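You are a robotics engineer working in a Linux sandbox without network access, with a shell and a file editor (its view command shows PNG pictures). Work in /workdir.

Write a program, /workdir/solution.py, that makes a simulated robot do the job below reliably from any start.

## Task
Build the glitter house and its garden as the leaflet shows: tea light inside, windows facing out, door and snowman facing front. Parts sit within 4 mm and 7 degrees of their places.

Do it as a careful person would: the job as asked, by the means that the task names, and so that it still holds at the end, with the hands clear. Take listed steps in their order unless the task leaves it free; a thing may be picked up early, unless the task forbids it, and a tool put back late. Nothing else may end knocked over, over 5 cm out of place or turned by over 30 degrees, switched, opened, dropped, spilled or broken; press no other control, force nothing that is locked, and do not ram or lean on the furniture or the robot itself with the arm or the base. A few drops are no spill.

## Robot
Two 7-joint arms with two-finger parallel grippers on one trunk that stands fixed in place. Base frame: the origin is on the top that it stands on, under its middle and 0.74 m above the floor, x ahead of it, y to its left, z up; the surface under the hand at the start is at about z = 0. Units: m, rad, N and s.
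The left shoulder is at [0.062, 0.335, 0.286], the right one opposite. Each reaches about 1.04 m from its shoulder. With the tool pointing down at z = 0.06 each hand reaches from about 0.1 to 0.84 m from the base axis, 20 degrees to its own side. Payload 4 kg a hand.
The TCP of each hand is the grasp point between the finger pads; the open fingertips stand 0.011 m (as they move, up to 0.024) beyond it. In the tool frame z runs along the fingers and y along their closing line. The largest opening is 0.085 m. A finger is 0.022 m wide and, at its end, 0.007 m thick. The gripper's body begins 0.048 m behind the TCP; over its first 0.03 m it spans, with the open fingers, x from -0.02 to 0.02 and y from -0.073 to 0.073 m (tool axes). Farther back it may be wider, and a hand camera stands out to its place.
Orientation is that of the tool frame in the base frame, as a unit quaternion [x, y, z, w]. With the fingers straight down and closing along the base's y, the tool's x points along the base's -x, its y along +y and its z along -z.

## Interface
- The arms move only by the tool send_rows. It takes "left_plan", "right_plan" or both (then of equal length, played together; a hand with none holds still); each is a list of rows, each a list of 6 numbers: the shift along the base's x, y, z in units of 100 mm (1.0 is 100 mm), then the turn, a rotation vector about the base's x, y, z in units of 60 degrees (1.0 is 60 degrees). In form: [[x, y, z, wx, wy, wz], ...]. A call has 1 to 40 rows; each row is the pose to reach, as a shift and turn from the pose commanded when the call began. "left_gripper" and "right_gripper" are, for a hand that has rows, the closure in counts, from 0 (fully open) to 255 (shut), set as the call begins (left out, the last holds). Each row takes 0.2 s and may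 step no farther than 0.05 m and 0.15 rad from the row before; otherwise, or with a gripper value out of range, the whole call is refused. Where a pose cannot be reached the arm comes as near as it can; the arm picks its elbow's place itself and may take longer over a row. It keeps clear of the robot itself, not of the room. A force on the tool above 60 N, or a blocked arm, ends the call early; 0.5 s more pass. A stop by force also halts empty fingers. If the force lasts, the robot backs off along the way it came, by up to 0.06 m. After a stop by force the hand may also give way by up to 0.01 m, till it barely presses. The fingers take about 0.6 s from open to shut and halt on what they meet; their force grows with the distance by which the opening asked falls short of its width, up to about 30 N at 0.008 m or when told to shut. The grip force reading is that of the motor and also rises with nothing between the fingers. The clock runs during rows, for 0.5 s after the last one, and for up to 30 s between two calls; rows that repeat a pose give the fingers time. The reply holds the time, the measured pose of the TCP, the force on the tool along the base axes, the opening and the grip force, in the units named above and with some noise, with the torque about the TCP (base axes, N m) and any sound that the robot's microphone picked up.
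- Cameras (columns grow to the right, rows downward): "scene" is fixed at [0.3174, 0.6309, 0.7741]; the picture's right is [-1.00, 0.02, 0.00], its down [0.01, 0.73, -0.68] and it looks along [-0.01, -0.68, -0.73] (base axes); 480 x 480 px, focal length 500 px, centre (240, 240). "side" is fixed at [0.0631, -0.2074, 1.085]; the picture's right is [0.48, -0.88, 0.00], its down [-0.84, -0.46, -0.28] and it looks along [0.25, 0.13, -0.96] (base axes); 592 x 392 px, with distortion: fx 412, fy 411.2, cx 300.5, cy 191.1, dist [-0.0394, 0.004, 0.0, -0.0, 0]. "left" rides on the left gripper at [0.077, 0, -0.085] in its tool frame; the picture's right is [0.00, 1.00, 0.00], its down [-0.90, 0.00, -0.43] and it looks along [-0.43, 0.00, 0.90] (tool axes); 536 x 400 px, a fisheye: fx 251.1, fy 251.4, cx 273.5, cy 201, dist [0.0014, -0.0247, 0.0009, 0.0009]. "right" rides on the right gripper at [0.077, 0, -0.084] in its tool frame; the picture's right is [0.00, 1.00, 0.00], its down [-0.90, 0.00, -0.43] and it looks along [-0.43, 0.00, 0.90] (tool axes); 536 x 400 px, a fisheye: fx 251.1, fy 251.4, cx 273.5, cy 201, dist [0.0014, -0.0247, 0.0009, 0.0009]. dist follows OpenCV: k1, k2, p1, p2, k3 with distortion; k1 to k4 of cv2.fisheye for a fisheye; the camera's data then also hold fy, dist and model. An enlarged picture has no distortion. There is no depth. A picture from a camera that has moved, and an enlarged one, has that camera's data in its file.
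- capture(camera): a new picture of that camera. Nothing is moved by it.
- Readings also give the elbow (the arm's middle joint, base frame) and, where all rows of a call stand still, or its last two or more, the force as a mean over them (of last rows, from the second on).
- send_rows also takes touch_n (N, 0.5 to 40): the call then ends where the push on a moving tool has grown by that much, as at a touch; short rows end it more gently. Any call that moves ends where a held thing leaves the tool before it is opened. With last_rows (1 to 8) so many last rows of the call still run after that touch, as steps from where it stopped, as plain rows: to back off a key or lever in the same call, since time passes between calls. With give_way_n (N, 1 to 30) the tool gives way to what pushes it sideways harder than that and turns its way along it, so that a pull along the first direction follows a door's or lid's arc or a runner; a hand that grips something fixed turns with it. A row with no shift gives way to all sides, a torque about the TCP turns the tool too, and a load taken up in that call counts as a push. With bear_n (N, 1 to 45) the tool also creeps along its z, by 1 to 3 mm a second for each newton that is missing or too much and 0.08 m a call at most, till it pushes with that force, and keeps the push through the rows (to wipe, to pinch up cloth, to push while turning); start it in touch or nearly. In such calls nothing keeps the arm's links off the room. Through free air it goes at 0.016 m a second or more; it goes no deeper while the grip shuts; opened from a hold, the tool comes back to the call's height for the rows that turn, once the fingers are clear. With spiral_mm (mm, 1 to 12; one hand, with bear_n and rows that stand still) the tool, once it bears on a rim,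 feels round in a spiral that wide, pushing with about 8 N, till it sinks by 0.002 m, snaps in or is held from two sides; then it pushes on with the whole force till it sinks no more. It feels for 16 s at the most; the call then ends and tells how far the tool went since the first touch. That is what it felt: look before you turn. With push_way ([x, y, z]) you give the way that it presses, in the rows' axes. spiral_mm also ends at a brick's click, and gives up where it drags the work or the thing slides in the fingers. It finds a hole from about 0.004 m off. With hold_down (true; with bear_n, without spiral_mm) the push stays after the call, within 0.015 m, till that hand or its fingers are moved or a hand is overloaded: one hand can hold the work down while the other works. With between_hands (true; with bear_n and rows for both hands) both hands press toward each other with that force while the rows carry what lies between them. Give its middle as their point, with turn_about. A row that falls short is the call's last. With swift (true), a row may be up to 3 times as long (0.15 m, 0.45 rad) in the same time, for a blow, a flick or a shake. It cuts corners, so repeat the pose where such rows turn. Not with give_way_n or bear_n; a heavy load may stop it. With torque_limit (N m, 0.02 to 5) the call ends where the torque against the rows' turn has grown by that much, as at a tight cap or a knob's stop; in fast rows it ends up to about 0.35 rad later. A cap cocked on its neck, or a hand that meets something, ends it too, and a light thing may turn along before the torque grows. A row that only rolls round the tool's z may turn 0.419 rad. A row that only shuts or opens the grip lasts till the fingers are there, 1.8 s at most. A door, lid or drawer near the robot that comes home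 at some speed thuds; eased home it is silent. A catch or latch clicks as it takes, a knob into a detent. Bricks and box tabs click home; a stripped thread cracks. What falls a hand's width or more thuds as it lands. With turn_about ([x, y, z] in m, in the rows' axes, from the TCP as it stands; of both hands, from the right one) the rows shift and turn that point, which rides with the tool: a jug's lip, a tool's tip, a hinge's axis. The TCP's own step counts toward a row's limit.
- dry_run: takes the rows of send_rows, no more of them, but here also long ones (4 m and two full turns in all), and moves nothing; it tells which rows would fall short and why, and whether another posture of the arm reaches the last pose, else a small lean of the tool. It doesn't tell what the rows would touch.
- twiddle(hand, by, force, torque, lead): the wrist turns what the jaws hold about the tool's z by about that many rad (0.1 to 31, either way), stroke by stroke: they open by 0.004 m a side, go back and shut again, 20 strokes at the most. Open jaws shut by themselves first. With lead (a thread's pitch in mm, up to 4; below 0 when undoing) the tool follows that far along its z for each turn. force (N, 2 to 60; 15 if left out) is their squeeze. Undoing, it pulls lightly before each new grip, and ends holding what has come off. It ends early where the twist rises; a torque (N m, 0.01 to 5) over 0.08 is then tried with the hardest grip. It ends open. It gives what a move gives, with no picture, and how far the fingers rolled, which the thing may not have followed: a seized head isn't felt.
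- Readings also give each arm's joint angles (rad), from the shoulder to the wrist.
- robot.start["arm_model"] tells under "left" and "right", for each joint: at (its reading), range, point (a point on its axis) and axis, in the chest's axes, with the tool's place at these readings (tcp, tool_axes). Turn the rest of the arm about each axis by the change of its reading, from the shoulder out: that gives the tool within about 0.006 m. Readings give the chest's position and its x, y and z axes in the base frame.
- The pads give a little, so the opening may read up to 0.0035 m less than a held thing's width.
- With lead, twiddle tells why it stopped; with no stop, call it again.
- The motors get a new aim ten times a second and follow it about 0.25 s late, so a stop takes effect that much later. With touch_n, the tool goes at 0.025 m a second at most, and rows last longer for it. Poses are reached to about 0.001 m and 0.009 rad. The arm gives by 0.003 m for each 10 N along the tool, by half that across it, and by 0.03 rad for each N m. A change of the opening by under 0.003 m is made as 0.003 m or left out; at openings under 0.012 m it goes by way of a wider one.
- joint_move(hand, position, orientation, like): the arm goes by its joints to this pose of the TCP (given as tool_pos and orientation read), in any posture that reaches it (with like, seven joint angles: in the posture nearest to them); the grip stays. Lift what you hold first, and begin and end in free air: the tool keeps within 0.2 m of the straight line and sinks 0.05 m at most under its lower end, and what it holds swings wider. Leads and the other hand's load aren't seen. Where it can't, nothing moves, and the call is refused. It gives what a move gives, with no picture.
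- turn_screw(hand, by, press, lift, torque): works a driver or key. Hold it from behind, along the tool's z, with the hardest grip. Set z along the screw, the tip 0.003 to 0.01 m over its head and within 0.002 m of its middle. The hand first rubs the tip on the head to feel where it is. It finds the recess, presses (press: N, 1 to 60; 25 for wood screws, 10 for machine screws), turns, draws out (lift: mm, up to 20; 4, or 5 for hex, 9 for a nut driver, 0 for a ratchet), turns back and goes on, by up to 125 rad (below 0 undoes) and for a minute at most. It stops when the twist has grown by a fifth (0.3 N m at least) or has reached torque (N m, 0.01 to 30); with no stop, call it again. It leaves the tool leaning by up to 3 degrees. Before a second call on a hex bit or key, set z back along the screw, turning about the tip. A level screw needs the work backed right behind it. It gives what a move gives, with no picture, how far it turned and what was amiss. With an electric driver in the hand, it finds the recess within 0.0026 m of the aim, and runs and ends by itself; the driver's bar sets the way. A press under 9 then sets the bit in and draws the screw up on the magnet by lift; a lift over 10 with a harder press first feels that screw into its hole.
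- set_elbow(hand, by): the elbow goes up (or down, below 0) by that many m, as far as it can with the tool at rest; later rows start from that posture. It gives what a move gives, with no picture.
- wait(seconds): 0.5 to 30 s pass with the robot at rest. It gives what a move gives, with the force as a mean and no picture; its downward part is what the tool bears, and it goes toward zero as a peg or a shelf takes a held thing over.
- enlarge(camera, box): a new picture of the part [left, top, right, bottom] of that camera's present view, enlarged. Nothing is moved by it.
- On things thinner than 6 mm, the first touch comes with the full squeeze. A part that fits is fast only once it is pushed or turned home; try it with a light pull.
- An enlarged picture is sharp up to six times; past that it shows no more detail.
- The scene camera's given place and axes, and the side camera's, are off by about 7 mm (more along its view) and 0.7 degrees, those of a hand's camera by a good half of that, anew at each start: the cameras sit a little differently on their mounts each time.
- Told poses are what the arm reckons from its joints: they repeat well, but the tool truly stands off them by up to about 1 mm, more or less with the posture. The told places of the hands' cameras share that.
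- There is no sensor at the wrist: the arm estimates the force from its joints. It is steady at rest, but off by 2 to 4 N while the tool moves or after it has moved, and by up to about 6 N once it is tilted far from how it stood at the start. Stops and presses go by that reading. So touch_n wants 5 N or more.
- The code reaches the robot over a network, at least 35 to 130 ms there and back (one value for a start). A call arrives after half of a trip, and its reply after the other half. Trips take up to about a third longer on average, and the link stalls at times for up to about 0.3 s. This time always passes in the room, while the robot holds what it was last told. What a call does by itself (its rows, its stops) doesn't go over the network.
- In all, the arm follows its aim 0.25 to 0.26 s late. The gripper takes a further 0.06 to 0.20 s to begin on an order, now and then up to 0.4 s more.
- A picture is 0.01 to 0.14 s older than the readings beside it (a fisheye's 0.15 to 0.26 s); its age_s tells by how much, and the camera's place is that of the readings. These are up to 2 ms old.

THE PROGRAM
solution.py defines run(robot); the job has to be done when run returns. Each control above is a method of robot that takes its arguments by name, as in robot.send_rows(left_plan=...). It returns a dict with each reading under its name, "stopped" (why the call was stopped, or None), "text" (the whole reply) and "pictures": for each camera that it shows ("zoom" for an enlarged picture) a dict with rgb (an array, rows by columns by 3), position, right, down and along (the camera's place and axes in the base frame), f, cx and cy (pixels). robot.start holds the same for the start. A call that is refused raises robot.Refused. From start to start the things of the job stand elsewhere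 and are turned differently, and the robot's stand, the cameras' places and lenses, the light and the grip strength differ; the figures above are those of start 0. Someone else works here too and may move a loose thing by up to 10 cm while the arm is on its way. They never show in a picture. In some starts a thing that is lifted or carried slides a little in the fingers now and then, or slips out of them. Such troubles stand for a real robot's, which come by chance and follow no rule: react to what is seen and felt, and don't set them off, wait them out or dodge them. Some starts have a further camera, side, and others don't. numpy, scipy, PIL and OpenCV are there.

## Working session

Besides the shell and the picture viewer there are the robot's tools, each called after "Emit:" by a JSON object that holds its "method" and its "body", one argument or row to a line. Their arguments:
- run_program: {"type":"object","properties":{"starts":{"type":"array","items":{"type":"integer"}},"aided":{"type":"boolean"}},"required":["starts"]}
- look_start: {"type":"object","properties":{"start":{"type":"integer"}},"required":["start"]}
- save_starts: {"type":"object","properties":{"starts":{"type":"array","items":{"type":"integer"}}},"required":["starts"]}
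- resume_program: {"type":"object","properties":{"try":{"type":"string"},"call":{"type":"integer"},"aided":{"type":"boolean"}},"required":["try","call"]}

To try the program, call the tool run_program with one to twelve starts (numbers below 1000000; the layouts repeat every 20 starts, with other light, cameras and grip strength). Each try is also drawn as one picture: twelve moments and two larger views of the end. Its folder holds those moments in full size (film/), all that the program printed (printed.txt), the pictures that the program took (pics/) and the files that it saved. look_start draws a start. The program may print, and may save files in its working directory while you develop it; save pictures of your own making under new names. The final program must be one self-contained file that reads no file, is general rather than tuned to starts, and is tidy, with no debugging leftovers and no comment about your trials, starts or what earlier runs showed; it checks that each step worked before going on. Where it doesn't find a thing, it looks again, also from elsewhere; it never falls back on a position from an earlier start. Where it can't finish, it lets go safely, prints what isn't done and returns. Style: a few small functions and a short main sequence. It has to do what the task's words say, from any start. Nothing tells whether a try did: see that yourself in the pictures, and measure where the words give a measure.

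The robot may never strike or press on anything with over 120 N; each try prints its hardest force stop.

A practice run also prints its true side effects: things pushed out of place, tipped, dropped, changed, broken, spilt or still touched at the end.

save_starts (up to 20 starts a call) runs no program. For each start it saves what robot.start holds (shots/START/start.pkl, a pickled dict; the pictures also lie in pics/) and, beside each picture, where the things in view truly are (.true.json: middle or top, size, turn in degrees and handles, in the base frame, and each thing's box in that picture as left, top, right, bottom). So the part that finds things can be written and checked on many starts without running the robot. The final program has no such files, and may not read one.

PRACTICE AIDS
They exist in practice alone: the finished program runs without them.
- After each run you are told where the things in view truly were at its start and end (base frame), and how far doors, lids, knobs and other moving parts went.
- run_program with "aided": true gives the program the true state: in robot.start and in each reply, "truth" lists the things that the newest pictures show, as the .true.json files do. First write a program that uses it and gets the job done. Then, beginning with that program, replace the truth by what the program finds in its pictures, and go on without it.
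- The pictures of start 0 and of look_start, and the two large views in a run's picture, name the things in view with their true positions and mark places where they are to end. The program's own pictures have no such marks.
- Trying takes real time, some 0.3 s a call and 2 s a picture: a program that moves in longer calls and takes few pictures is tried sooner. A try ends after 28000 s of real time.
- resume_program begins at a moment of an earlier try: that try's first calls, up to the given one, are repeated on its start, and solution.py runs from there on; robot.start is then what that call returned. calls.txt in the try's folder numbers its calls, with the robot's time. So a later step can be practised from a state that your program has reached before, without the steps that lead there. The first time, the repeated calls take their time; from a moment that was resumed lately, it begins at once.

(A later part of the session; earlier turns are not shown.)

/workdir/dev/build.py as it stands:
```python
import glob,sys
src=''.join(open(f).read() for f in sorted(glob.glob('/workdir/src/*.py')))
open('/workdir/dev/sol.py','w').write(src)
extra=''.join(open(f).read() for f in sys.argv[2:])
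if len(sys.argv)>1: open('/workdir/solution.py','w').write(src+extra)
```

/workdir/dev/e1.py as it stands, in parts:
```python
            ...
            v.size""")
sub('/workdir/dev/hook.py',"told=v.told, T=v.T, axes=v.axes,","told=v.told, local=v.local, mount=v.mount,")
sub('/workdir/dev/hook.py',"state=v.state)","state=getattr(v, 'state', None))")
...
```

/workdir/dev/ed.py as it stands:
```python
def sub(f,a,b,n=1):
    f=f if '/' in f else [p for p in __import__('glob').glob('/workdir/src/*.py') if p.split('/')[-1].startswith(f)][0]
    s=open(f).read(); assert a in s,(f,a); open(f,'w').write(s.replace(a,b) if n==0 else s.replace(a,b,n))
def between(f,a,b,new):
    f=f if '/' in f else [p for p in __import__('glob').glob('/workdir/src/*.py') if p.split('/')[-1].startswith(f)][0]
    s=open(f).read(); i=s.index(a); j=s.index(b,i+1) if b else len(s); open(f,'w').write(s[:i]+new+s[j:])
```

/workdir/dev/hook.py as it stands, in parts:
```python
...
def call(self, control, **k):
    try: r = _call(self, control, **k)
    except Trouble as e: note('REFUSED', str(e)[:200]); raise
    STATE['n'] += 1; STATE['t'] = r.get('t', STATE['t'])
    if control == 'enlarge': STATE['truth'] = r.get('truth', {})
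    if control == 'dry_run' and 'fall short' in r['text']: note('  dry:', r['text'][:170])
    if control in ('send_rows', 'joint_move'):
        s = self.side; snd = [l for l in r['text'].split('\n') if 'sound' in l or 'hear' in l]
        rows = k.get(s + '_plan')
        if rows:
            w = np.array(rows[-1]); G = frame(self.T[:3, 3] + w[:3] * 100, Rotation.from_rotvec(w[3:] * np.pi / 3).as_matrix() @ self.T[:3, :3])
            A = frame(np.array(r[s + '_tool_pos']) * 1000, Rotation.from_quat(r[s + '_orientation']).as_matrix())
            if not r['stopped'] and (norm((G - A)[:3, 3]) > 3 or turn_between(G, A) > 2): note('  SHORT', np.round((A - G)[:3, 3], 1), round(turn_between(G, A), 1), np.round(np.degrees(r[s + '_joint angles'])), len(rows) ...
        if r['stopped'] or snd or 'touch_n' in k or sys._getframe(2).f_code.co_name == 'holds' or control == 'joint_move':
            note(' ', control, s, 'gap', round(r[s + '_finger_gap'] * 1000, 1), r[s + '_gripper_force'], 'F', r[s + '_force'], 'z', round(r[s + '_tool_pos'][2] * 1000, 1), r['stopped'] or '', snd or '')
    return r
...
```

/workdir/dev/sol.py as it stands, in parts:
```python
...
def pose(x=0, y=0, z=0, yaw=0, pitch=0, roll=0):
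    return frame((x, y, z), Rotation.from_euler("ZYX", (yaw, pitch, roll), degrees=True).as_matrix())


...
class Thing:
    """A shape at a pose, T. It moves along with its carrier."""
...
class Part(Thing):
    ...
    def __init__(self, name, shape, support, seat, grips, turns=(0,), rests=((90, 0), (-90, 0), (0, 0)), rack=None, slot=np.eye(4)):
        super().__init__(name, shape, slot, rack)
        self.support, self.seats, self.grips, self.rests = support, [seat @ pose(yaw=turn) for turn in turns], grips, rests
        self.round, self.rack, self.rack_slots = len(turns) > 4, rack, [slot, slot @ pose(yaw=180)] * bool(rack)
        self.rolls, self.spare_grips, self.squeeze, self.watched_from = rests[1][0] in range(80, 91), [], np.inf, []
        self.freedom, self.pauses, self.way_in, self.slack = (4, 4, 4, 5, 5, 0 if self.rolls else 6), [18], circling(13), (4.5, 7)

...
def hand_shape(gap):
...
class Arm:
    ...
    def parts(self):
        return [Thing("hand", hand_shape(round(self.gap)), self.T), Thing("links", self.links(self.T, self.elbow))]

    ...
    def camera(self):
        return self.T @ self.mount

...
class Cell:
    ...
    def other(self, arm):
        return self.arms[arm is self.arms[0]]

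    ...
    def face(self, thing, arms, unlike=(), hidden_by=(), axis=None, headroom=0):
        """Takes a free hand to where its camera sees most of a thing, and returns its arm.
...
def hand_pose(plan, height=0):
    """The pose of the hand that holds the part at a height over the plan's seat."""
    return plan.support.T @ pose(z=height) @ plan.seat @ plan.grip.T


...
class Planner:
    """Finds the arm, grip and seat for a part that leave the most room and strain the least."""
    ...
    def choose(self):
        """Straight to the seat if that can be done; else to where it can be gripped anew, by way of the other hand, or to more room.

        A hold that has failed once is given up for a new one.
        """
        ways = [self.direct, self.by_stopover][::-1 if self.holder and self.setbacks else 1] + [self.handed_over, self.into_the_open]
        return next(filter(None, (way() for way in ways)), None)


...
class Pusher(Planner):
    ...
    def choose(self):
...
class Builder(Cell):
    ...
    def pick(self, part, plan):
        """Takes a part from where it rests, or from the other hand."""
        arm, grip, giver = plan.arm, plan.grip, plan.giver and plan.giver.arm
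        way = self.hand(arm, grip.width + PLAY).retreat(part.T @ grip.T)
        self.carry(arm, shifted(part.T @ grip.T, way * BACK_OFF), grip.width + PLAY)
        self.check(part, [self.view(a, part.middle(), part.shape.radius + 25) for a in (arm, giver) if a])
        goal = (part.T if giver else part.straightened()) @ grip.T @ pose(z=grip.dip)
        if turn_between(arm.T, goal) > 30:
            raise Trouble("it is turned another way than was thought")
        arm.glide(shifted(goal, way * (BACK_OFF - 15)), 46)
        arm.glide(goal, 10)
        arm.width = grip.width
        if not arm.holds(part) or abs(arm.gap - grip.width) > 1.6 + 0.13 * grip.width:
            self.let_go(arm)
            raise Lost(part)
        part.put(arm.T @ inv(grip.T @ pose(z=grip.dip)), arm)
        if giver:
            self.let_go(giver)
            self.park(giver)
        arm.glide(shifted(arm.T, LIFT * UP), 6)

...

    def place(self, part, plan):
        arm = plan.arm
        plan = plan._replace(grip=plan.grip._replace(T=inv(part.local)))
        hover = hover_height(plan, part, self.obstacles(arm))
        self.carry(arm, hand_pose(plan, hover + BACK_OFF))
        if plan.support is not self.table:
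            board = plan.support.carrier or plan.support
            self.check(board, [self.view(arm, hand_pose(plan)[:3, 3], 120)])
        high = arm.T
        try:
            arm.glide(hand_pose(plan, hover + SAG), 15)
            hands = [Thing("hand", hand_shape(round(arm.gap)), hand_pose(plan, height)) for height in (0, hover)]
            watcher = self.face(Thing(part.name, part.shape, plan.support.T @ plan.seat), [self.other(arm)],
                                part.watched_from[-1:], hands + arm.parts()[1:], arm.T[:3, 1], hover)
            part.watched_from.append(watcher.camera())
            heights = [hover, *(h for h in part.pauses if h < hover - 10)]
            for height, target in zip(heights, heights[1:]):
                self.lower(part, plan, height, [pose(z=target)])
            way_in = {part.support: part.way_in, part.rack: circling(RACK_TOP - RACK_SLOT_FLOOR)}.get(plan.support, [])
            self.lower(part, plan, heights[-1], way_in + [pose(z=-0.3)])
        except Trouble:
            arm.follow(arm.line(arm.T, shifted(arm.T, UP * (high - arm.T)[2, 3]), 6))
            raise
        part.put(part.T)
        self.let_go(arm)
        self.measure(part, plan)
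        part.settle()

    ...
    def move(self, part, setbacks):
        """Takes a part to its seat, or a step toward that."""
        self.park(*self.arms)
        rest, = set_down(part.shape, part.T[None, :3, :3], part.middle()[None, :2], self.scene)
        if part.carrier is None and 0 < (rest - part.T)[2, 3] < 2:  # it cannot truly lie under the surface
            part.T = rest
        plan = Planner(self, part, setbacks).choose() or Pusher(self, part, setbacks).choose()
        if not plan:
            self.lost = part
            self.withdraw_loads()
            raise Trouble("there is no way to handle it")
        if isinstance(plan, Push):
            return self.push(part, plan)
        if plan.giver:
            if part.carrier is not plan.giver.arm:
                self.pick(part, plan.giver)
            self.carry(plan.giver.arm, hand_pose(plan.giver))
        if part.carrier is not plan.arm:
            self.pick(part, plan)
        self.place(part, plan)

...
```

Emit:
{"method": "run_program", "body": {
  "starts": [250,251,252,253,254,255,256,257,258,259],
  "aided": false
}}

```text
start 250: the program ran to its end; ended at 1251 s after 664 calls; force stops 0; side effects: none; picture: runs/053_start250/film.png
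truly, at the start (base frame, m): snowy base middle [0.32, -0.021, 0.013], turned -89.0 degrees; battery tea light middle [0.305, 0.159, 0.019], turned 4.0 degrees; door wall middle [0.373, 0.354, 0.066], turned -85.0 degrees; back wall middle [0.428, 0.359, 0.066], turned -85.0 degrees; side wall middle [0.386, 0.242, 0.042], turned -85.0 degrees; side wall middle [0.438, 0.247, 0.042], turned -85.0 degrees; house roof middle [0.419, -0.406, 0.049], turned -101.0 degrees; green tree half middle [0.253, -0.227, 0.057], turned -90.0 degrees; teal tree half middle [0.365, -0.227, 0.057], turned -90.0 degrees; green tree half middle [0.309, -0.227, 0.057], turned -90.0 degrees; teal tree half middle [0.421, -0.227, 0.057], turned -90.0 degrees; picket fence middle [0.262, 0.344, 0.029], turned -85.0 degrees; picket fence middle [0.317, 0.349, 0.029], turned -85.0 degrees; snowman body middle [0.176, -0.41, 0.025], turned 115.0 degrees; snowman head middle [0.491, -0.281, 0.012], turned -98.0 degrees; street lamp middle [0.263, -0.383, 0.053], turned -90.0 degrees
truly, at the end (base frame, m): snowy base middle [0.32, -0.021, 0.013], turned -89.0 degrees; battery tea light middle [0.352, -0.021, 0.04], turned 96.0 degrees; door wall middle [0.314, -0.021, 0.067], turned -89.0 degrees; back wall middle [0.386, -0.021, 0.067], turned 91.0 degrees; side wall middle [0.351, 0.021, 0.043], turned -179.0 degrees; side wall middle [0.352, -0.064, 0.043], turned 1.0 degrees; house roof middle [0.352, -0.021, 0.115], turned -90.0 degrees; green tree half middle [0.359, 0.079, 0.058], turned -89.0 degrees; teal tree half middle [0.359, 0.079, 0.058], turned 1.0 degrees; green tree half middle [0.355, -0.121, 0.058], turned -90.0 degrees; teal tree half middle [0.355, -0.121, 0.058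], turned 1.0 degrees; picket fence middle [0.251, -0.1, 0.03], turned -89.0 degrees; picket fence middle [0.249, 0.056, 0.03], turned -89.0 degrees; snowman body middle [0.289, 0.05, 0.034], turned -49.0 degrees; snowman head middle [0.29, 0.05, 0.064], turned -89.0 degrees; street lamp middle [0.293, -0.09, 0.054], turned 1.0 degrees

start 251: the program ran to its end; ended at 1248 s after 631 calls; force stops 0; side effects: none; picture: runs/053_start251/film.png
truly, at the start (base frame, m): snowy base middle [0.368, 0.1, 0.013], turned -78.0 degrees; battery tea light middle [0.25, 0.348, 0.037], turned 132.0 degrees; door wall middle [0.377, 0.447, 0.066], turned -92.0 degrees; back wall middle [0.433, 0.446, 0.066], turned -92.0 degrees; side wall middle [0.378, 0.335, 0.042], turned -92.0 degrees; side wall middle [0.43, 0.334, 0.042], turned -92.0 degrees; house roof middle [0.424, -0.235, 0.059], turned -66.0 degrees; green tree half middle [0.245, -0.126, 0.057], turned -90.0 degrees; teal tree half middle [0.357, -0.125, 0.057], turned -90.0 degrees; green tree half middle [0.301, -0.125, 0.057], turned -90.0 degrees; teal tree half middle [0.413, -0.124, 0.057], turned -90.0 degrees; picket fence middle [0.266, 0.451, 0.029], turned -92.0 degrees; picket fence middle [0.321, 0.449, 0.029], turned -92.0 degrees; snowman body middle [0.111, -0.245, 0.025], turned 65.0 degrees; snowman head middle [0.311, -0.363, 0.015], turned -24.0 degrees; street lamp middle [0.257, -0.281, 0.053], turned -90.0 degrees
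truly, at the end (base frame, m): snowy base middle [0.368, 0.1, 0.013], turned -78.0 degrees; battery tea light middle [0.399, 0.106, 0.04], turned 175.0 degrees; door wall middle [0.362, 0.099, 0.067], turned -78.0 degrees; back wall middle [0.433, 0.113, 0.067], turned 102.0 degrees; side wall middle [0.39, 0.148, 0.043], turned -168.0 degrees; side wall middle [0.408, 0.065, 0.043], turned 12.0 degrees; house roof middle [0.4, 0.107, 0.115], turned -78.0 degrees; green tree half middle [0.387, 0.206, 0.058], turned -78.0 degrees; teal tree half middle [0.387, 0.206, 0.058], turned 11.0 degrees; green tree half middle [0.422, 0.009, 0.058], turned -78.0 degrees; teal tree half middle [0.421, 0.009, 0.058], turned 12.0 degrees; picket fence middle [0.315, 0.009, 0.03], turned 102.0 degrees; picket fence middle [0.284, 0.162, 0.03], turned 102.0 degrees; snowman body middle [0.324, 0.165, 0.034], turned 171.0 degrees; snowman head middle [0.324, 0.165, 0.064], turned -78.0 degrees; street lamp middle [0.355, 0.028, 0.054], turned -78.0 degrees

start 252: the program ran to its end; ended at 1206 s after 642 calls; force stops 0; side effects: none; picture: runs/053_start252/film.png
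truly, at the start (base frame, m): snowy base middle [0.332, -0.004, 0.013], turned -104.0 degrees; battery tea light middle [0.271, 0.197, 0.037], turned 27.0 degrees; door wall middle [0.374, 0.345, 0.066], turned -90.0 degrees; back wall middle [0.43, 0.345, 0.066], turned -90.0 degrees; side wall middle [0.378, 0.233, 0.042], turned -90.0 degrees; side wall middle [0.43, 0.233, 0.042], turned -90.0 degrees; house roof middle [0.43, -0.344, 0.059], turned 136.0 degrees; green tree half middle [0.253, -0.227, 0.057], turned -90.0 degrees; teal tree half middle [0.365, -0.227, 0.057], turned -90.0 degrees; green tree half middle [0.309, -0.227, 0.057], turned -90.0 degrees; teal tree half middle [0.421, -0.227, 0.057], turned -90.0 degrees; picket fence middle [0.263, 0.345, 0.029], turned -90.0 degrees; picket fence middle [0.318, 0.345, 0.029], turned -90.0 degrees; snowman body middle [0.138, -0.342, 0.025], turned -10.0 degrees; snowman head middle [0.236, -0.313, 0.033], turned 88.0 degrees; street lamp middle [0.263, -0.383, 0.053], turned -90.0 degrees
truly, at the end (base frame, m): snowy base middle [0.333, -0.004, 0.013], turned -103.0 degrees; battery tea light middle [0.364, -0.012, 0.04], turned 94.0 degrees; door wall middle [0.327, -0.003, 0.067], turned -103.0 degrees; back wall middle [0.397, -0.019, 0.067], turned 77.0 degrees; side wall middle [0.373, 0.03, 0.043], turned 167.0 degrees; side wall middle [0.353, -0.053, 0.043], turned -13.0 degrees; house roof middle [0.363, -0.011, 0.115], turned -103.0 degrees; green tree half middle [0.395, 0.084, 0.058], turned -104.0 degrees; teal tree half middle [0.395, 0.084, 0.058], turned -13.0 degrees; green tree half middle [0.342, -0.109, 0.058], turned -103.0 degrees; teal tree half middle [0.342, -0.109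, 0.058], turned -13.0 degrees; picket fence middle [0.246, -0.064, 0.03], turned 77.0 degrees; picket fence middle [0.283, 0.088, 0.03], turned -103.0 degrees; snowman body middle [0.32, 0.073, 0.034], turned 144.0 degrees; snowman head middle [0.32, 0.073, 0.064], turned -103.0 degrees; street lamp middle [0.289, -0.064, 0.054], turned -15.0 degrees

start 253: the program ran to its end; ended at 1322 s after 677 calls; force stops 0; side effects: none; picture: runs/053_start253/film.png
truly, at the start (base frame, m): snowy base middle [0.309, -0.007, 0.013], turned -86.0 degrees; battery tea light middle [0.227, 0.21, 0.037], turned 138.0 degrees; door wall middle [0.324, 0.345, 0.066], turned -90.0 degrees; back wall middle [0.38, 0.345, 0.066], turned -90.0 degrees; side wall middle [0.328, 0.233, 0.042], turned -90.0 degrees; side wall middle [0.38, 0.233, 0.042], turned -90.0 degrees; house roof middle [0.332, -0.367, 0.059], turned 179.0 degrees; green tree half middle [0.196, -0.231, 0.057], turned -87.0 degrees; teal tree half middle [0.308, -0.225, 0.057], turned -87.0 degrees; green tree half middle [0.252, -0.228, 0.057], turned -87.0 degrees; teal tree half middle [0.363, -0.223, 0.057], turned -87.0 degrees; picket fence middle [0.213, 0.345, 0.029], turned -90.0 degrees; picket fence middle [0.268, 0.345, 0.029], turned -90.0 degrees; snowman body middle [0.17, -0.061, 0.025], turned -159.0 degrees; snowman head middle [0.244, -0.47, 0.015], turned 177.0 degrees; street lamp middle [0.213, -0.386, 0.053], turned -87.0 degrees
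truly, at the end (base frame, m): snowy base middle [0.309, -0.007, 0.013], turned -86.0 degrees; battery tea light middle [0.341, -0.005, 0.04], turned -52.0 degrees; door wall middle [0.302, -0.008, 0.066], turned -86.0 degrees; back wall middle [0.375, -0.003, 0.067], turned 94.0 degrees; side wall middle [0.338, 0.037, 0.043], turned -176.0 degrees; side wall middle [0.344, -0.048, 0.043], turned 4.0 degrees; house roof middle [0.341, -0.006, 0.115], turned -86.0 degrees; green tree half middle [0.343, 0.095, 0.058], turned -87.0 degrees; teal tree half middle [0.343, 0.095, 0.058], turned 4.0 degrees; green tree half middle [0.35, -0.105, 0.058], turned -87.0 degrees; teal tree half middle [0.349, -0.105, 0.058], turned 4.0 degrees; picket fence middle [0.244, -0.09, 0.03], turned -86.0 degrees; picket fence middle [0.234, 0.066, 0.03], turned -86.0 degrees; snowman body middle [0.275, 0.062, 0.034], turned -153.0 degrees; snowman head middle [0.276, 0.062, 0.064], turned -86.0 degrees; street lamp middle [0.286, -0.077, 0.054], turned -86.0 degrees
door wall: stopped in row 5 (left hand): the held thing left the tool; the commanded pose is now the measured one

start 254: the program ran to its end; ended at 1573 s after 768 calls; force stops 0; side effects: none; picture: runs/053_start254/film.png
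truly, at the start (base frame, m): snowy base middle [0.25, -0.08, 0.013], turned -84.0 degrees; battery tea light middle [0.231, 0.146, 0.037], turned 10.0 degrees; door wall middle [0.324, 0.245, 0.066], turned -90.0 degrees; back wall middle [0.38, 0.245, 0.066], turned -90.0 degrees; side wall middle [0.328, 0.133, 0.042], turned -90.0 degrees; side wall middle [0.38, 0.133, 0.042], turned -90.0 degrees; house roof middle [0.446, -0.391, 0.049], turned 92.0 degrees; green tree half middle [0.203, -0.327, 0.057], turned -90.0 degrees; teal tree half middle [0.315, -0.327, 0.057], turned -90.0 degrees; green tree half middle [0.259, -0.327, 0.057], turned -90.0 degrees; teal tree half middle [0.371, -0.327, 0.057], turned -90.0 degrees; picket fence middle [0.213, 0.245, 0.029], turned -90.0 degrees; picket fence middle [0.268, 0.245, 0.029], turned -90.0 degrees; snowman body middle [0.286, -0.557, 0.025], turned -141.0 degrees; snowman head middle [0.067, -0.411, 0.015], turned 43.0 degrees; street lamp middle [0.213, -0.483, 0.053], turned -90.0 degrees
truly, at the end (base frame, m): snowy base middle [0.25, -0.081, 0.013], turned -84.0 degrees; battery tea light middle [0.283, -0.077, 0.04], turned 73.0 degrees; door wall middle [0.245, -0.081, 0.067], turned -84.0 degrees; back wall middle [0.314, -0.074, 0.067], turned 96.0 degrees; side wall middle [0.277, -0.035, 0.043], turned -174.0 degrees; side wall middle [0.286, -0.119, 0.043], turned 6.0 degrees; house roof middle [0.281, -0.077, 0.115], turned -84.0 degrees; green tree half middle [0.279, 0.023, 0.058], turned -84.0 degrees; teal tree half middle [0.279, 0.023, 0.058], turned 5.0 degrees; green tree half middle [0.295, -0.176, 0.058], turned -84.0 degrees; teal tree half middle [0.295, -0.176, 0.058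], turned 6.0 degrees; picket fence middle [0.189, -0.166, 0.03], turned -84.0 degrees; picket fence middle [0.172, -0.01, 0.03], turned -84.0 degrees; snowman body middle [0.213, -0.012, 0.034], turned -39.0 degrees; snowman head middle [0.213, -0.012, 0.064], turned -84.0 degrees; street lamp middle [0.23, -0.151, 0.054], turned 97.0 degrees

start 255: the program ran to its end; ended at 1316 s after 654 calls; force stops 0; side effects: none; picture: runs/053_start255/film.png
truly, at the start (base frame, m): snowy base middle [0.355, 0.05, 0.013], turned -82.0 degrees; battery tea light middle [0.305, 0.259, 0.037], turned -141.0 degrees; door wall middle [0.373, 0.401, 0.066], turned -83.0 degrees; back wall middle [0.428, 0.408, 0.066], turned -83.0 degrees; side wall middle [0.39, 0.29, 0.042], turned -83.0 degrees; side wall middle [0.442, 0.297, 0.042], turned -83.0 degrees; house roof middle [0.429, -0.322, 0.049], turned 172.0 degrees; green tree half middle [0.253, -0.177, 0.057], turned -90.0 degrees; teal tree half middle [0.365, -0.177, 0.057], turned -90.0 degrees; green tree half middle [0.309, -0.177, 0.057], turned -90.0 degrees; teal tree half middle [0.421, -0.177, 0.057], turned -90.0 degrees; picket fence middle [0.263, 0.387, 0.029], turned -83.0 degrees; picket fence middle [0.317, 0.394, 0.029], turned -83.0 degrees; snowman body middle [0.188, -0.107, 0.025], turned 65.0 degrees; snowman head middle [0.27, -0.377, 0.015], turned 30.0 degrees; street lamp middle [0.263, -0.333, 0.053], turned -90.0 degrees
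truly, at the end (base frame, m): snowy base middle [0.355, 0.05, 0.013], turned -82.0 degrees; battery tea light middle [0.387, 0.055, 0.04], turned -72.0 degrees; door wall middle [0.349, 0.049, 0.067], turned -82.0 degrees; back wall middle [0.418, 0.06, 0.067], turned 98.0 degrees; side wall middle [0.38, 0.097, 0.043], turned -171.0 degrees; side wall middle [0.393, 0.013, 0.043], turned 9.0 degrees; house roof middle [0.387, 0.055, 0.115], turned -81.0 degrees; green tree half middle [0.38, 0.155, 0.058], turned -82.0 degrees; teal tree half middle [0.38, 0.155, 0.058], turned 9.0 degrees; green tree half middle [0.403, -0.044, 0.058], turned -82.0 degrees; teal tree half middle [0.403, -0.044, 0.058], turned 8.0 degrees; picket fence middle [0.297, -0.037, 0.03], turned -81.0 degrees; picket fence middle [0.274, 0.117, 0.03], turned -81.0 degrees; snowman body middle [0.315, 0.117, 0.034], turned -168.0 degrees; snowman head middle [0.314, 0.117, 0.064], turned -83.0 degrees; street lamp middle [0.338, -0.021, 0.054], turned -82.0 degrees

start 256: the program ran to its end; ended at 1211 s after 612 calls; force stops 0; side effects: none; picture: runs/053_start256/film.png
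truly, at the start (base frame, m): snowy base middle [0.251, 0.078, 0.013], turned -93.0 degrees; battery tea light middle [0.155, 0.3, 0.037], turned -134.0 degrees; door wall middle [0.274, 0.445, 0.066], turned -90.0 degrees; back wall middle [0.33, 0.445, 0.066], turned -90.0 degrees; side wall middle [0.278, 0.333, 0.042], turned -90.0 degrees; side wall middle [0.33, 0.333, 0.042], turned -90.0 degrees; house roof middle [0.351, -0.276, 0.049], turned -32.0 degrees; green tree half middle [0.153, -0.127, 0.057], turned -90.0 degrees; teal tree half middle [0.265, -0.127, 0.057], turned -90.0 degrees; green tree half middle [0.209, -0.127, 0.057], turned -90.0 degrees; teal tree half middle [0.321, -0.127, 0.057], turned -90.0 degrees; picket fence middle [0.163, 0.445, 0.029], turned -90.0 degrees; picket fence middle [0.218, 0.445, 0.029], turned -90.0 degrees; snowman body middle [0.033, -0.251, 0.025], turned -125.0 degrees; snowman head middle [0.249, -0.348, 0.015], turned 20.0 degrees; street lamp middle [0.163, -0.283, 0.053], turned -90.0 degrees
truly, at the end (base frame, m): snowy base middle [0.251, 0.078, 0.013], turned -93.0 degrees; battery tea light middle [0.283, 0.077, 0.04], turned -142.0 degrees; door wall middle [0.245, 0.079, 0.067], turned -93.0 degrees; back wall middle [0.317, 0.075, 0.067], turned 87.0 degrees; side wall middle [0.285, 0.119, 0.043], turned 177.0 degrees; side wall middle [0.28, 0.034, 0.043], turned -3.0 degrees; house roof middle [0.284, 0.077, 0.115], turned -93.0 degrees; green tree half middle [0.296, 0.176, 0.058], turned -93.0 degrees; teal tree half middle [0.296, 0.176, 0.058], turned -3.0 degrees; green tree half middle [0.28, -0.023, 0.058], turned -93.0 degrees; teal tree half middle [0.28, -0.023, 0.058],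 turned -3.0 degrees; picket fence middle [0.161, 0.445, 0.029], turned -90.0 degrees; picket fence middle [0.216, 0.445, 0.029], turned -90.0 degrees; snowman body middle [0.488, -0.227, 0.015], turned -156.0 degrees; snowman head middle [0.249, -0.348, 0.015], turned 20.0 degrees; street lamp middle [0.219, 0.012, 0.054], turned 86.0 degrees
snowman body: the arm fell short
snowman body: no place to see the snowman body from
snowman body: no place to see the snowman body from
snowman body: no place to see the snowman body from
snowman body: no place to see the snowman body from
snowman body: no place to see the snowman body from
snowman body: no place to see the snowman body from
snowman body: no place to see the snowman body from
snowman body: no place to see the snowman body from
snowman body: no place to see the snowman body from
snowman body: no place to see the snowman body from
snowman body: no place to see the snowman body from
snowman body: no place to see the snowman body from
snowman body: no place to see the snowman body from
snowman body: no place to see the snowman body from
Stopped, as the snowman body does not get to its place. Not in place: snowman body, snowman head, left fence, right fence.

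start 257: the program ran to its end; ended at 1236 s after 645 calls; force stops 0; side effects: none; picture: runs/053_start257/film.png
truly, at the start (base frame, m): snowy base middle [0.276, 0.033, 0.013], turned -94.0 degrees; battery tea light middle [0.184, 0.213, 0.019], turned 171.0 degrees; door wall middle [0.324, 0.384, 0.066], turned -98.0 degrees; back wall middle [0.38, 0.376, 0.066], turned -98.0 degrees; side wall middle [0.313, 0.273, 0.042], turned -98.0 degrees; side wall middle [0.364, 0.265, 0.042], turned -98.0 degrees; house roof middle [0.454, -0.245, 0.049], turned 163.0 degrees; green tree half middle [0.202, -0.179, 0.057], turned -90.0 degrees; teal tree half middle [0.314, -0.178, 0.057], turned -90.0 degrees; green tree half middle [0.258, -0.179, 0.057], turned -90.0 degrees; teal tree half middle [0.37, -0.178, 0.057], turned -90.0 degrees; picket fence middle [0.215, 0.4, 0.029], turned -98.0 degrees; picket fence middle [0.269, 0.392, 0.029], turned -98.0 degrees; snowman body middle [0.165, -0.409, 0.025], turned 136.0 degrees; snowman head middle [0.314, -0.385, 0.015], turned -85.0 degrees; street lamp middle [0.212, -0.335, 0.053], turned -90.0 degrees
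truly, at the end (base frame, m): snowy base middle [0.276, 0.033, 0.013], turned -94.0 degrees; battery tea light middle [0.309, 0.03, 0.04], turned -64.0 degrees; door wall middle [0.27, 0.033, 0.067], turned -94.0 degrees; back wall middle [0.342, 0.028, 0.067], turned 86.0 degrees; side wall middle [0.311, 0.073, 0.043], turned 176.0 degrees; side wall middle [0.305, -0.012, 0.043], turned -4.0 degrees; house roof middle [0.309, 0.03, 0.115], turned -94.0 degrees; green tree half middle [0.323, 0.13, 0.058], turned -94.0 degrees; teal tree half middle [0.323, 0.13, 0.058], turned -4.0 degrees; green tree half middle [0.303, -0.07, 0.058], turned -94.0 degrees; teal tree half middle [0.303, -0.07, 0.058], turned -4.0 degrees; picket fence middle [0.201, -0.04, 0.03], turned 86.0 degrees; picket fence middle [0.212, 0.115, 0.03], turned 86.0 degrees; snowman body middle [0.251, 0.107, 0.034], turned -117.0 degrees; snowman head middle [0.251, 0.107, 0.064], turned -96.0 degrees; street lamp middle [0.243, -0.033, 0.054], turned -93.0 degrees

start 258: the program ran to its end; ended at 1276 s after 669 calls; force stops 0; side effects: none; picture: runs/053_start258/film.png
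truly, at the start (base frame, m): snowy base middle [0.25, 0.081, 0.013], turned -92.0 degrees; battery tea light middle [0.259, 0.237, 0.013], turned -19.0 degrees; door wall middle [0.324, 0.452, 0.066], turned -87.0 degrees; back wall middle [0.38, 0.455, 0.066], turned -87.0 degrees; side wall middle [0.333, 0.34, 0.042], turned -87.0 degrees; side wall middle [0.385, 0.343, 0.042], turned -87.0 degrees; house roof middle [0.444, -0.234, 0.049], turned 92.0 degrees; green tree half middle [0.203, -0.127, 0.057], turned -90.0 degrees; teal tree half middle [0.315, -0.127, 0.057], turned -90.0 degrees; green tree half middle [0.259, -0.127, 0.057], turned -90.0 degrees; teal tree half middle [0.371, -0.127, 0.057], turned -90.0 degrees; picket fence middle [0.213, 0.447, 0.029], turned -87.0 degrees; picket fence middle [0.268, 0.449, 0.029], turned -87.0 degrees; snowman body middle [0.247, -0.348, 0.025], turned 36.0 degrees; snowman head middle [0.162, -0.328, 0.015], turned -5.0 degrees; street lamp middle [0.213, -0.283, 0.053], turned -90.0 degrees
truly, at the end (base frame, m): snowy base middle [0.251, 0.081, 0.013], turned -92.0 degrees; battery tea light middle [0.283, 0.081, 0.04], turned -44.0 degrees; door wall middle [0.245, 0.081, 0.067], turned -92.0 degrees; back wall middle [0.317, 0.079, 0.067], turned 88.0 degrees; side wall middle [0.283, 0.123, 0.043], turned 178.0 degrees; side wall middle [0.281, 0.038, 0.043], turned -2.0 degrees; house roof middle [0.282, 0.08, 0.115], turned -92.0 degrees; green tree half middle [0.293, 0.18, 0.058], turned -92.0 degrees; teal tree half middle [0.293, 0.18, 0.058], turned -2.0 degrees; green tree half middle [0.282, -0.02, 0.058], turned -92.0 degrees; teal tree half middle [0.282, -0.02, 0.058], turned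 -2.0 degrees; picket fence middle [0.178, 0.005, 0.03], turned 88.0 degrees; picket fence middle [0.183, 0.161, 0.03], turned 89.0 degrees; snowman body middle [0.223, 0.154, 0.034], turned 150.0 degrees; snowman head middle [0.223, 0.154, 0.064], turned -92.0 degrees; street lamp middle [0.22, 0.014, 0.054], turned -92.0 degrees

start 259: the program ran to its end; ended at 1301 s after 671 calls; force stops 0; side effects: none; picture: runs/053_start259/film.png
truly, at the start (base frame, m): snowy base middle [0.255, -0.006, 0.013], turned -100.0 degrees; battery tea light middle [0.166, 0.198, 0.037], turned -161.0 degrees; door wall middle [0.274, 0.345, 0.066], turned -90.0 degrees; back wall middle [0.33, 0.345, 0.066], turned -90.0 degrees; side wall middle [0.278, 0.233, 0.042], turned -90.0 degrees; side wall middle [0.33, 0.233, 0.042], turned -90.0 degrees; house roof middle [0.272, -0.433, 0.051], turned -172.0 degrees; green tree half middle [0.154, -0.226, 0.057], turned -87.0 degrees; teal tree half middle [0.266, -0.221, 0.057], turned -87.0 degrees; green tree half middle [0.21, -0.223, 0.057], turned -87.0 degrees; teal tree half middle [0.322, -0.218, 0.057], turned -87.0 degrees; picket fence middle [0.163, 0.345, 0.029], turned -90.0 degrees; picket fence middle [0.218, 0.345, 0.029], turned -90.0 degrees; snowman body middle [0.1, 0.046, 0.025], turned 114.0 degrees; snowman head middle [0.167, -0.443, 0.015], turned -7.0 degrees; street lamp middle [0.171, -0.381, 0.053], turned -87.0 degrees
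truly, at the end (base frame, m): snowy base middle [0.255, -0.006, 0.013], turned -100.0 degrees; battery tea light middle [0.287, -0.011, 0.04], turned 156.0 degrees; door wall middle [0.249, -0.005, 0.067], turned -100.0 degrees; back wall middle [0.321, -0.018, 0.067], turned 80.0 degrees; side wall middle [0.294, 0.03, 0.043], turned 170.0 degrees; side wall middle [0.279, -0.053, 0.043], turned -10.0 degrees; house roof middle [0.287, -0.011, 0.115], turned -100.0 degrees; green tree half middle [0.312, 0.085, 0.058], turned -100.0 degrees; teal tree half middle [0.312, 0.085, 0.058], turned -10.0 degrees; green tree half middle [0.271, -0.111, 0.058], turned -100.0 degrees; teal tree half middle [0.271, -0.11, 0.058], turned -10.0 degrees; picket fence middle [0.173, -0.07, 0.03], turned -100.0 degrees; picket fence middle [0.2, 0.083, 0.03], turned -100.0 degrees; snowman body middle [0.238, 0.07, 0.034], turned -82.0 degrees; snowman head middle [0.238, 0.07, 0.064], turned -100.0 degrees; street lamp middle [0.216, -0.068, 0.054], turned -100.0 degrees
```

View /workdir/runs/053_start256/film.png

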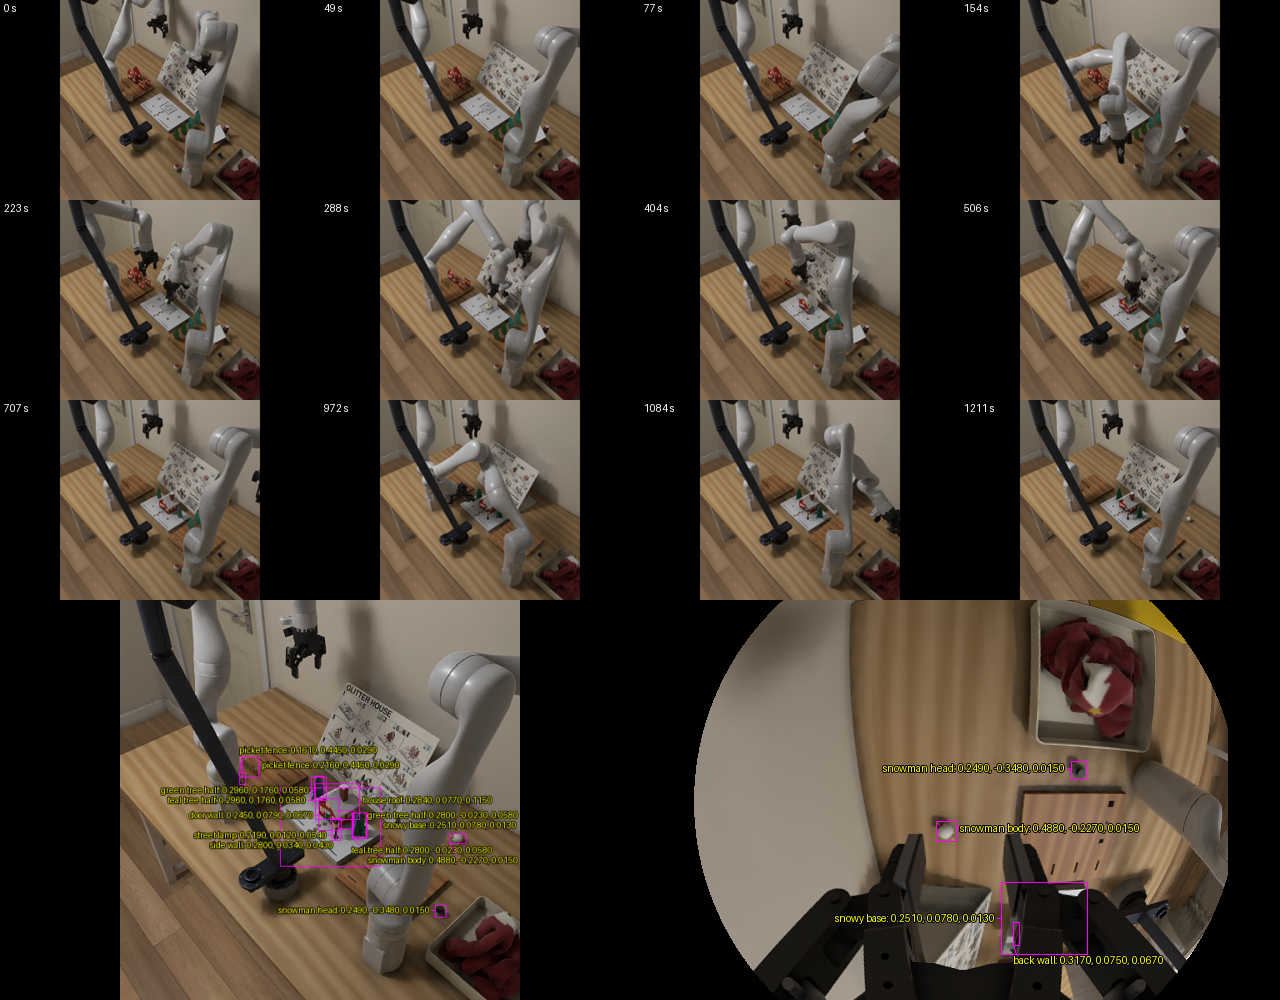

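```bash
cd /workdir; ls runs/053_start256 runs/053_start256/pics | tail -30; wc -l runs/053_start256/calls.txt; tail -110 runs/053_start256/calls.txt | cut -c1-200
```

```text
491_zoom.json
491_zoom.png
500_zoom.json
500_zoom.png
508_zoom.json
508_zoom.png
512_zoom.json
512_zoom.png
513_zoom.json
513_zoom.png
515_zoom.json
515_zoom.png
516_zoom.json
516_zoom.png
519_zoom.json
519_zoom.png
520_zoom.json
520_zoom.png
523_zoom.json
523_zoom.png
524_zoom.json
524_zoom.png
535_zoom.json
535_zoom.png
543_zoom.json
543_zoom.png
548_zoom.json
548_zoom.png
549_zoom.json
549_zoom.png
612 runs/053_start256/calls.txt
503 981.8 s send_rows
504 983.3 s send_rows
505 983.4 s dry_run
506 986.9 s send_rows
507 995.5 s dry_run
508 996.1 s dry_run
509 996.8 s dry_run
510 1004.8 s send_rows
511 1006.0 s send_rows
512 1009.0 s send_rows
513 1010.4 s send_rows
514 1019.1 s dry_run
515 1019.3 s dry_run
516 1019.5 s dry_run
517 1021.1 s send_rows
518 1022.4 s send_rows
519 1025.7 s send_rows
520 1027.1 s send_rows
521 1034.8 s dry_run
522 1035.1 s dry_run
523 1035.3 s dry_run
524 1037.1 s send_rows
525 1038.3 s send_rows
526 1041.8 s send_rows
527 1043.2 s send_rows
528 1051.2 s dry_run
529 1051.4 s dry_run
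530 1051.6 s dry_run
531 1053.0 s send_rows
532 1054.3 s send_rows
533 1057.6 s send_rows
534 1059.0 s send_rows
535 1067.2 s dry_run
536 1067.4 s dry_run
537 1067.6 s dry_run
538 1070.0 s send_rows
539 1071.3 s send_rows
540 1074.6 s send_rows
541 1076.0 s send_rows
542 1084.2 s dry_run
543 1084.4 s dry_run
544 1084.6 s dry_run
545 1086.0 s send_rows
546 1087.2 s send_rows
547 1090.1 s send_rows
548 1091.5 s send_rows
549 1096.9 s dry_run
550 1097.1 s dry_run
551 1097.2 s dry_run
552 1099.8 s send_rows
553 1101.0 s send_rows
554 1103.6 s send_rows
555 1105.0 s send_rows
556 1108.7 s dry_run
557 1108.9 s dry_run
558 1109.1 s dry_run
559 1111.7 s send_rows
560 1112.9 s send_rows
561 1115.4 s send_rows
562 1116.8 s send_rows
563 1120.8 s dry_run
564 1121.0 s dry_run
565 1121.1 s dry_run
566 1122.9 s send_rows
567 1124.2 s send_rows
568 1126.7 s send_rows
569 1128.1 s send_rows
570 1131.5 s dry_run
571 1131.6 s dry_run
572 1131.8 s dry_run
573 1134.0 s send_rows
574 1135.2 s send_rows
575 1137.8 s send_rows
576 1139.2 s send_rows
577 1143.3 s dry_run
578 1143.4 s dry_run
579 1143.6 s dry_run
580 1145.6 s send_rows
581 1146.8 s send_rows
582 1149.3 s send_rows
583 1150.8 s send_rows
584 1154.9 s dry_run
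585 1155.0 s dry_run
586 1155.2 s dry_run
587 1156.6 s send_rows
588 1157.8 s send_rows
589 1160.3 s send_rows
590 1161.7 s send_rows
591 1165.4 s dry_run
592 1165.5 s dry_run
593 1165.7 s dry_run
594 1167.3 s send_rows
595 1168.5 s send_rows
596 1171.0 s send_rows
597 1172.5 s send_rows
598 1176.5 s dry_run
599 1176.7 s dry_run
600 1176.9 s dry_run
601 1179.3 s send_rows
602 1180.5 s send_rows
603 1183.1 s send_rows
604 1184.3 s dry_run
605 1191.4 s send_rows
606 1193.8 s send_rows
607 1195.5 s send_rows
608 1197.3 s send_rows
609 1197.5 s dry_run
610 1204.9 s send_rows
611 1206.7 s send_rows
612 1210.9 s joint_move
```

```bash
cd /workdir; sed -n 470,506p runs/053_start256/calls.txt | tr '\n' ';'; ls runs/053_start256/film; cd dev; python3 - <<'EOF'
import cv2,numpy as np,glob
fs=[f'/workdir/runs/053_start256/pics/{k}_zoom.png' for k in (535,543,548,549)]+sorted(glob.glob('/workdir/runs/053_start256/film/*'))[9:11]
ims=[cv2.resize(cv2.imread(f),(480,480)) for f in fs]
cv2.imwrite('/tmp/v256.png',np.vstack([np.hstack(ims[:3]),np.hstack(ims[3:])]))
EOF
```

```text
470 904.2 s enlarge;471 911.8 s send_rows;472 913.2 s send_rows;473 913.3 s enlarge;474 913.5 s enlarge;475 916.0 s send_rows;476 917.9 s send_rows;477 918.0 s enlarge;478 918.1 s enlarge;479 919.2 s dry_run;480 922.2 s send_rows;481 922.4 s dry_run;482 928.0 s send_rows;483 932.0 s send_rows;484 935.2 s joint_move;485 941.7 s dry_run;486 941.9 s dry_run;487 950.3 s send_rows;488 950.4 s enlarge;489 951.6 s send_rows;490 953.4 s send_rows;491 955.2 s send_rows;492 956.8 s send_rows;493 958.0 s dry_run;494 966.6 s send_rows;495 968.4 s send_rows;496 968.5 s enlarge;497 970.0 s send_rows;498 971.6 s dry_run;499 975.6 s send_rows;500 975.8 s enlarge;501 975.9 s enlarge;502 979.8 s send_rows;503 981.8 s send_rows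;504 983.3 s send_rows;505 983.4 s dry_run;506 986.9 s send_rows;00_0s.png
01_49s.png
02_77s.png
03_154s.png
04_223s.png
05_288s.png
06_404s.png
07_506s.png
08_707s.png
09_972s.png
10_1084s.png
11_1211s.png
```

View /tmp/v256.png

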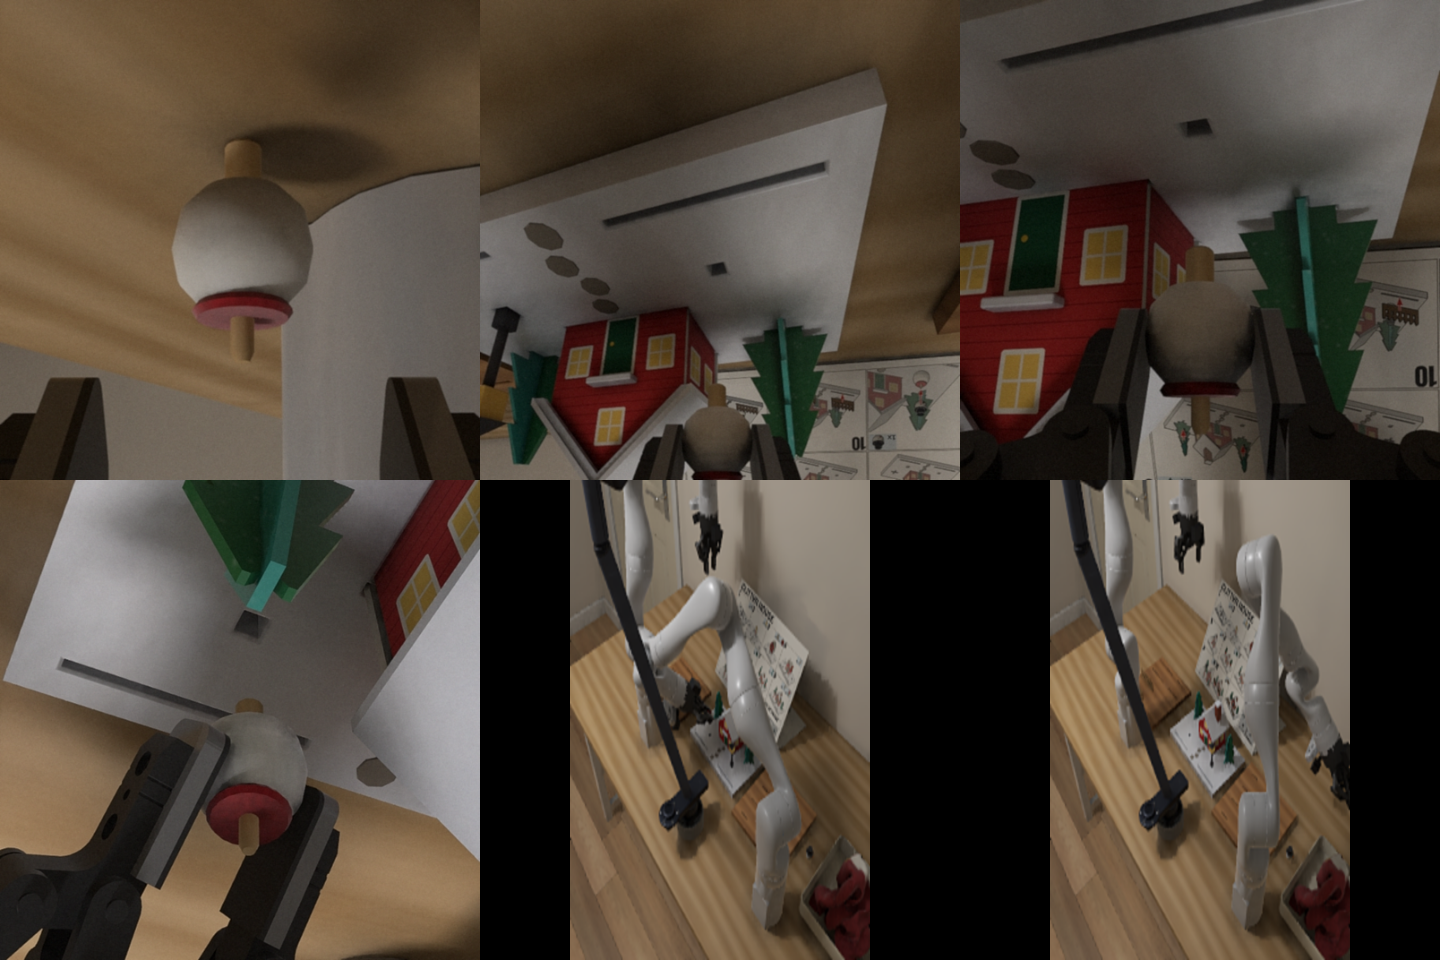

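```bash
cd /workdir/dev; cat > _e.py <<'EOF'
from ed import *
sub('g','''        A hold that has failed once is given up for a new one.
        """
        ways = [self.direct, self.by_stopover][::-1 if self.holder and self.setbacks else 1] + [self.handed_over, self.into_the_open]
        return next(filter(None, (way() for way in ways)), None)''','''        Each time that a way fails with the part still in the hand, the next one comes first.
        """
        ways, first = [self.direct, self.by_stopover, self.handed_over], self.part.failed_ways % 3 if self.holder else 0
        return next(filter(None, (way() for way in (*ways[first:], *ways[:first], self.into_the_open))), None)''')
sub('b','''        self.round, self.rack, self.rack_slots = len(turns) > 4, rack, [slot, slot @ pose(yaw=180)] * bool(rack)
''','''        self.round, self.rack, self.rack_slots, self.failed_ways = len(turns) > 4, rack, [slot, slot @ pose(yaw=180)] * bool(rack), 0
''')
sub('h','''        arm.width = grip.width
''','''        arm.width, part.failed_ways = grip.width, 0
''')
sub('h','''        plan = Planner(self, part, setbacks).choose()''','''        part.failed_ways += bool(setbacks)
        plan = Planner(self, part, setbacks).choose()''')
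between('h','''            hands = [Thing("hand"''','''            heights = [hover,''','''            self.watch(part, plan, hover)
''')
sub('h','''    def place(self, part, plan):''','''    def watch(self, part, plan, hover):
        """Takes the free hand to where it sees the seat from the side. On the bare table the work can go on without that."""
        arm, seated = plan.arm, Thing(part.name, part.shape, plan.support.T @ plan.seat)
        screens = [Thing("hand", hand_shape(round(arm.gap)), hand_pose(plan, height)) for height in (0, hover)] + arm.parts()[1:]
        try:
            watcher = self.face(seated, [self.other(arm)], part.watched_from[-1:], screens, arm.T[:3, 1], hover)
            part.watched_from.append(watcher.camera())
        except Trouble:
            if plan.support is not self.table:
                raise

    def place(self, part, plan):''')
sub('/workdir/dev/hook.py',"np.round(np.degrees(r[s + '_joint angles'])), len(rows))","np.round(np.degrees(r[s + '_joint angles'])), len(rows), r['text'][:260].replace('\\n', ' '))")
EOF
python3 _e.py; python3 build.py x hook.py; cd ..; awk 'length>135' dev/sol.py | wc -l; python3 dev/fake.py 16 | tail -8
```

```text
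0
    right green :r l15/15 r8.0/8.0 s0.59/0.50 h20 t0
    street lamp:l l15/15 r8.0/3.2 s0.72/0.68 h20 t1
    snowman body:r l45/45 r7.1/5.4 s0.81/0.52 h44 t2
    snowman head:r l15/15 r8.0/8.0 s0.98/0.34 h14 t2
    left fence:l*wall rack l30/30 r8.0/8.0 s0.70/0.43 h17 t1
    left fence:l l15/15 r8.0/2.9 s0.70/0.99 h20 t1
    right fence:l l30/30 r8.0/5.9 s0.74/0.61 h20 t1
   clock 1232 cpu 51
```

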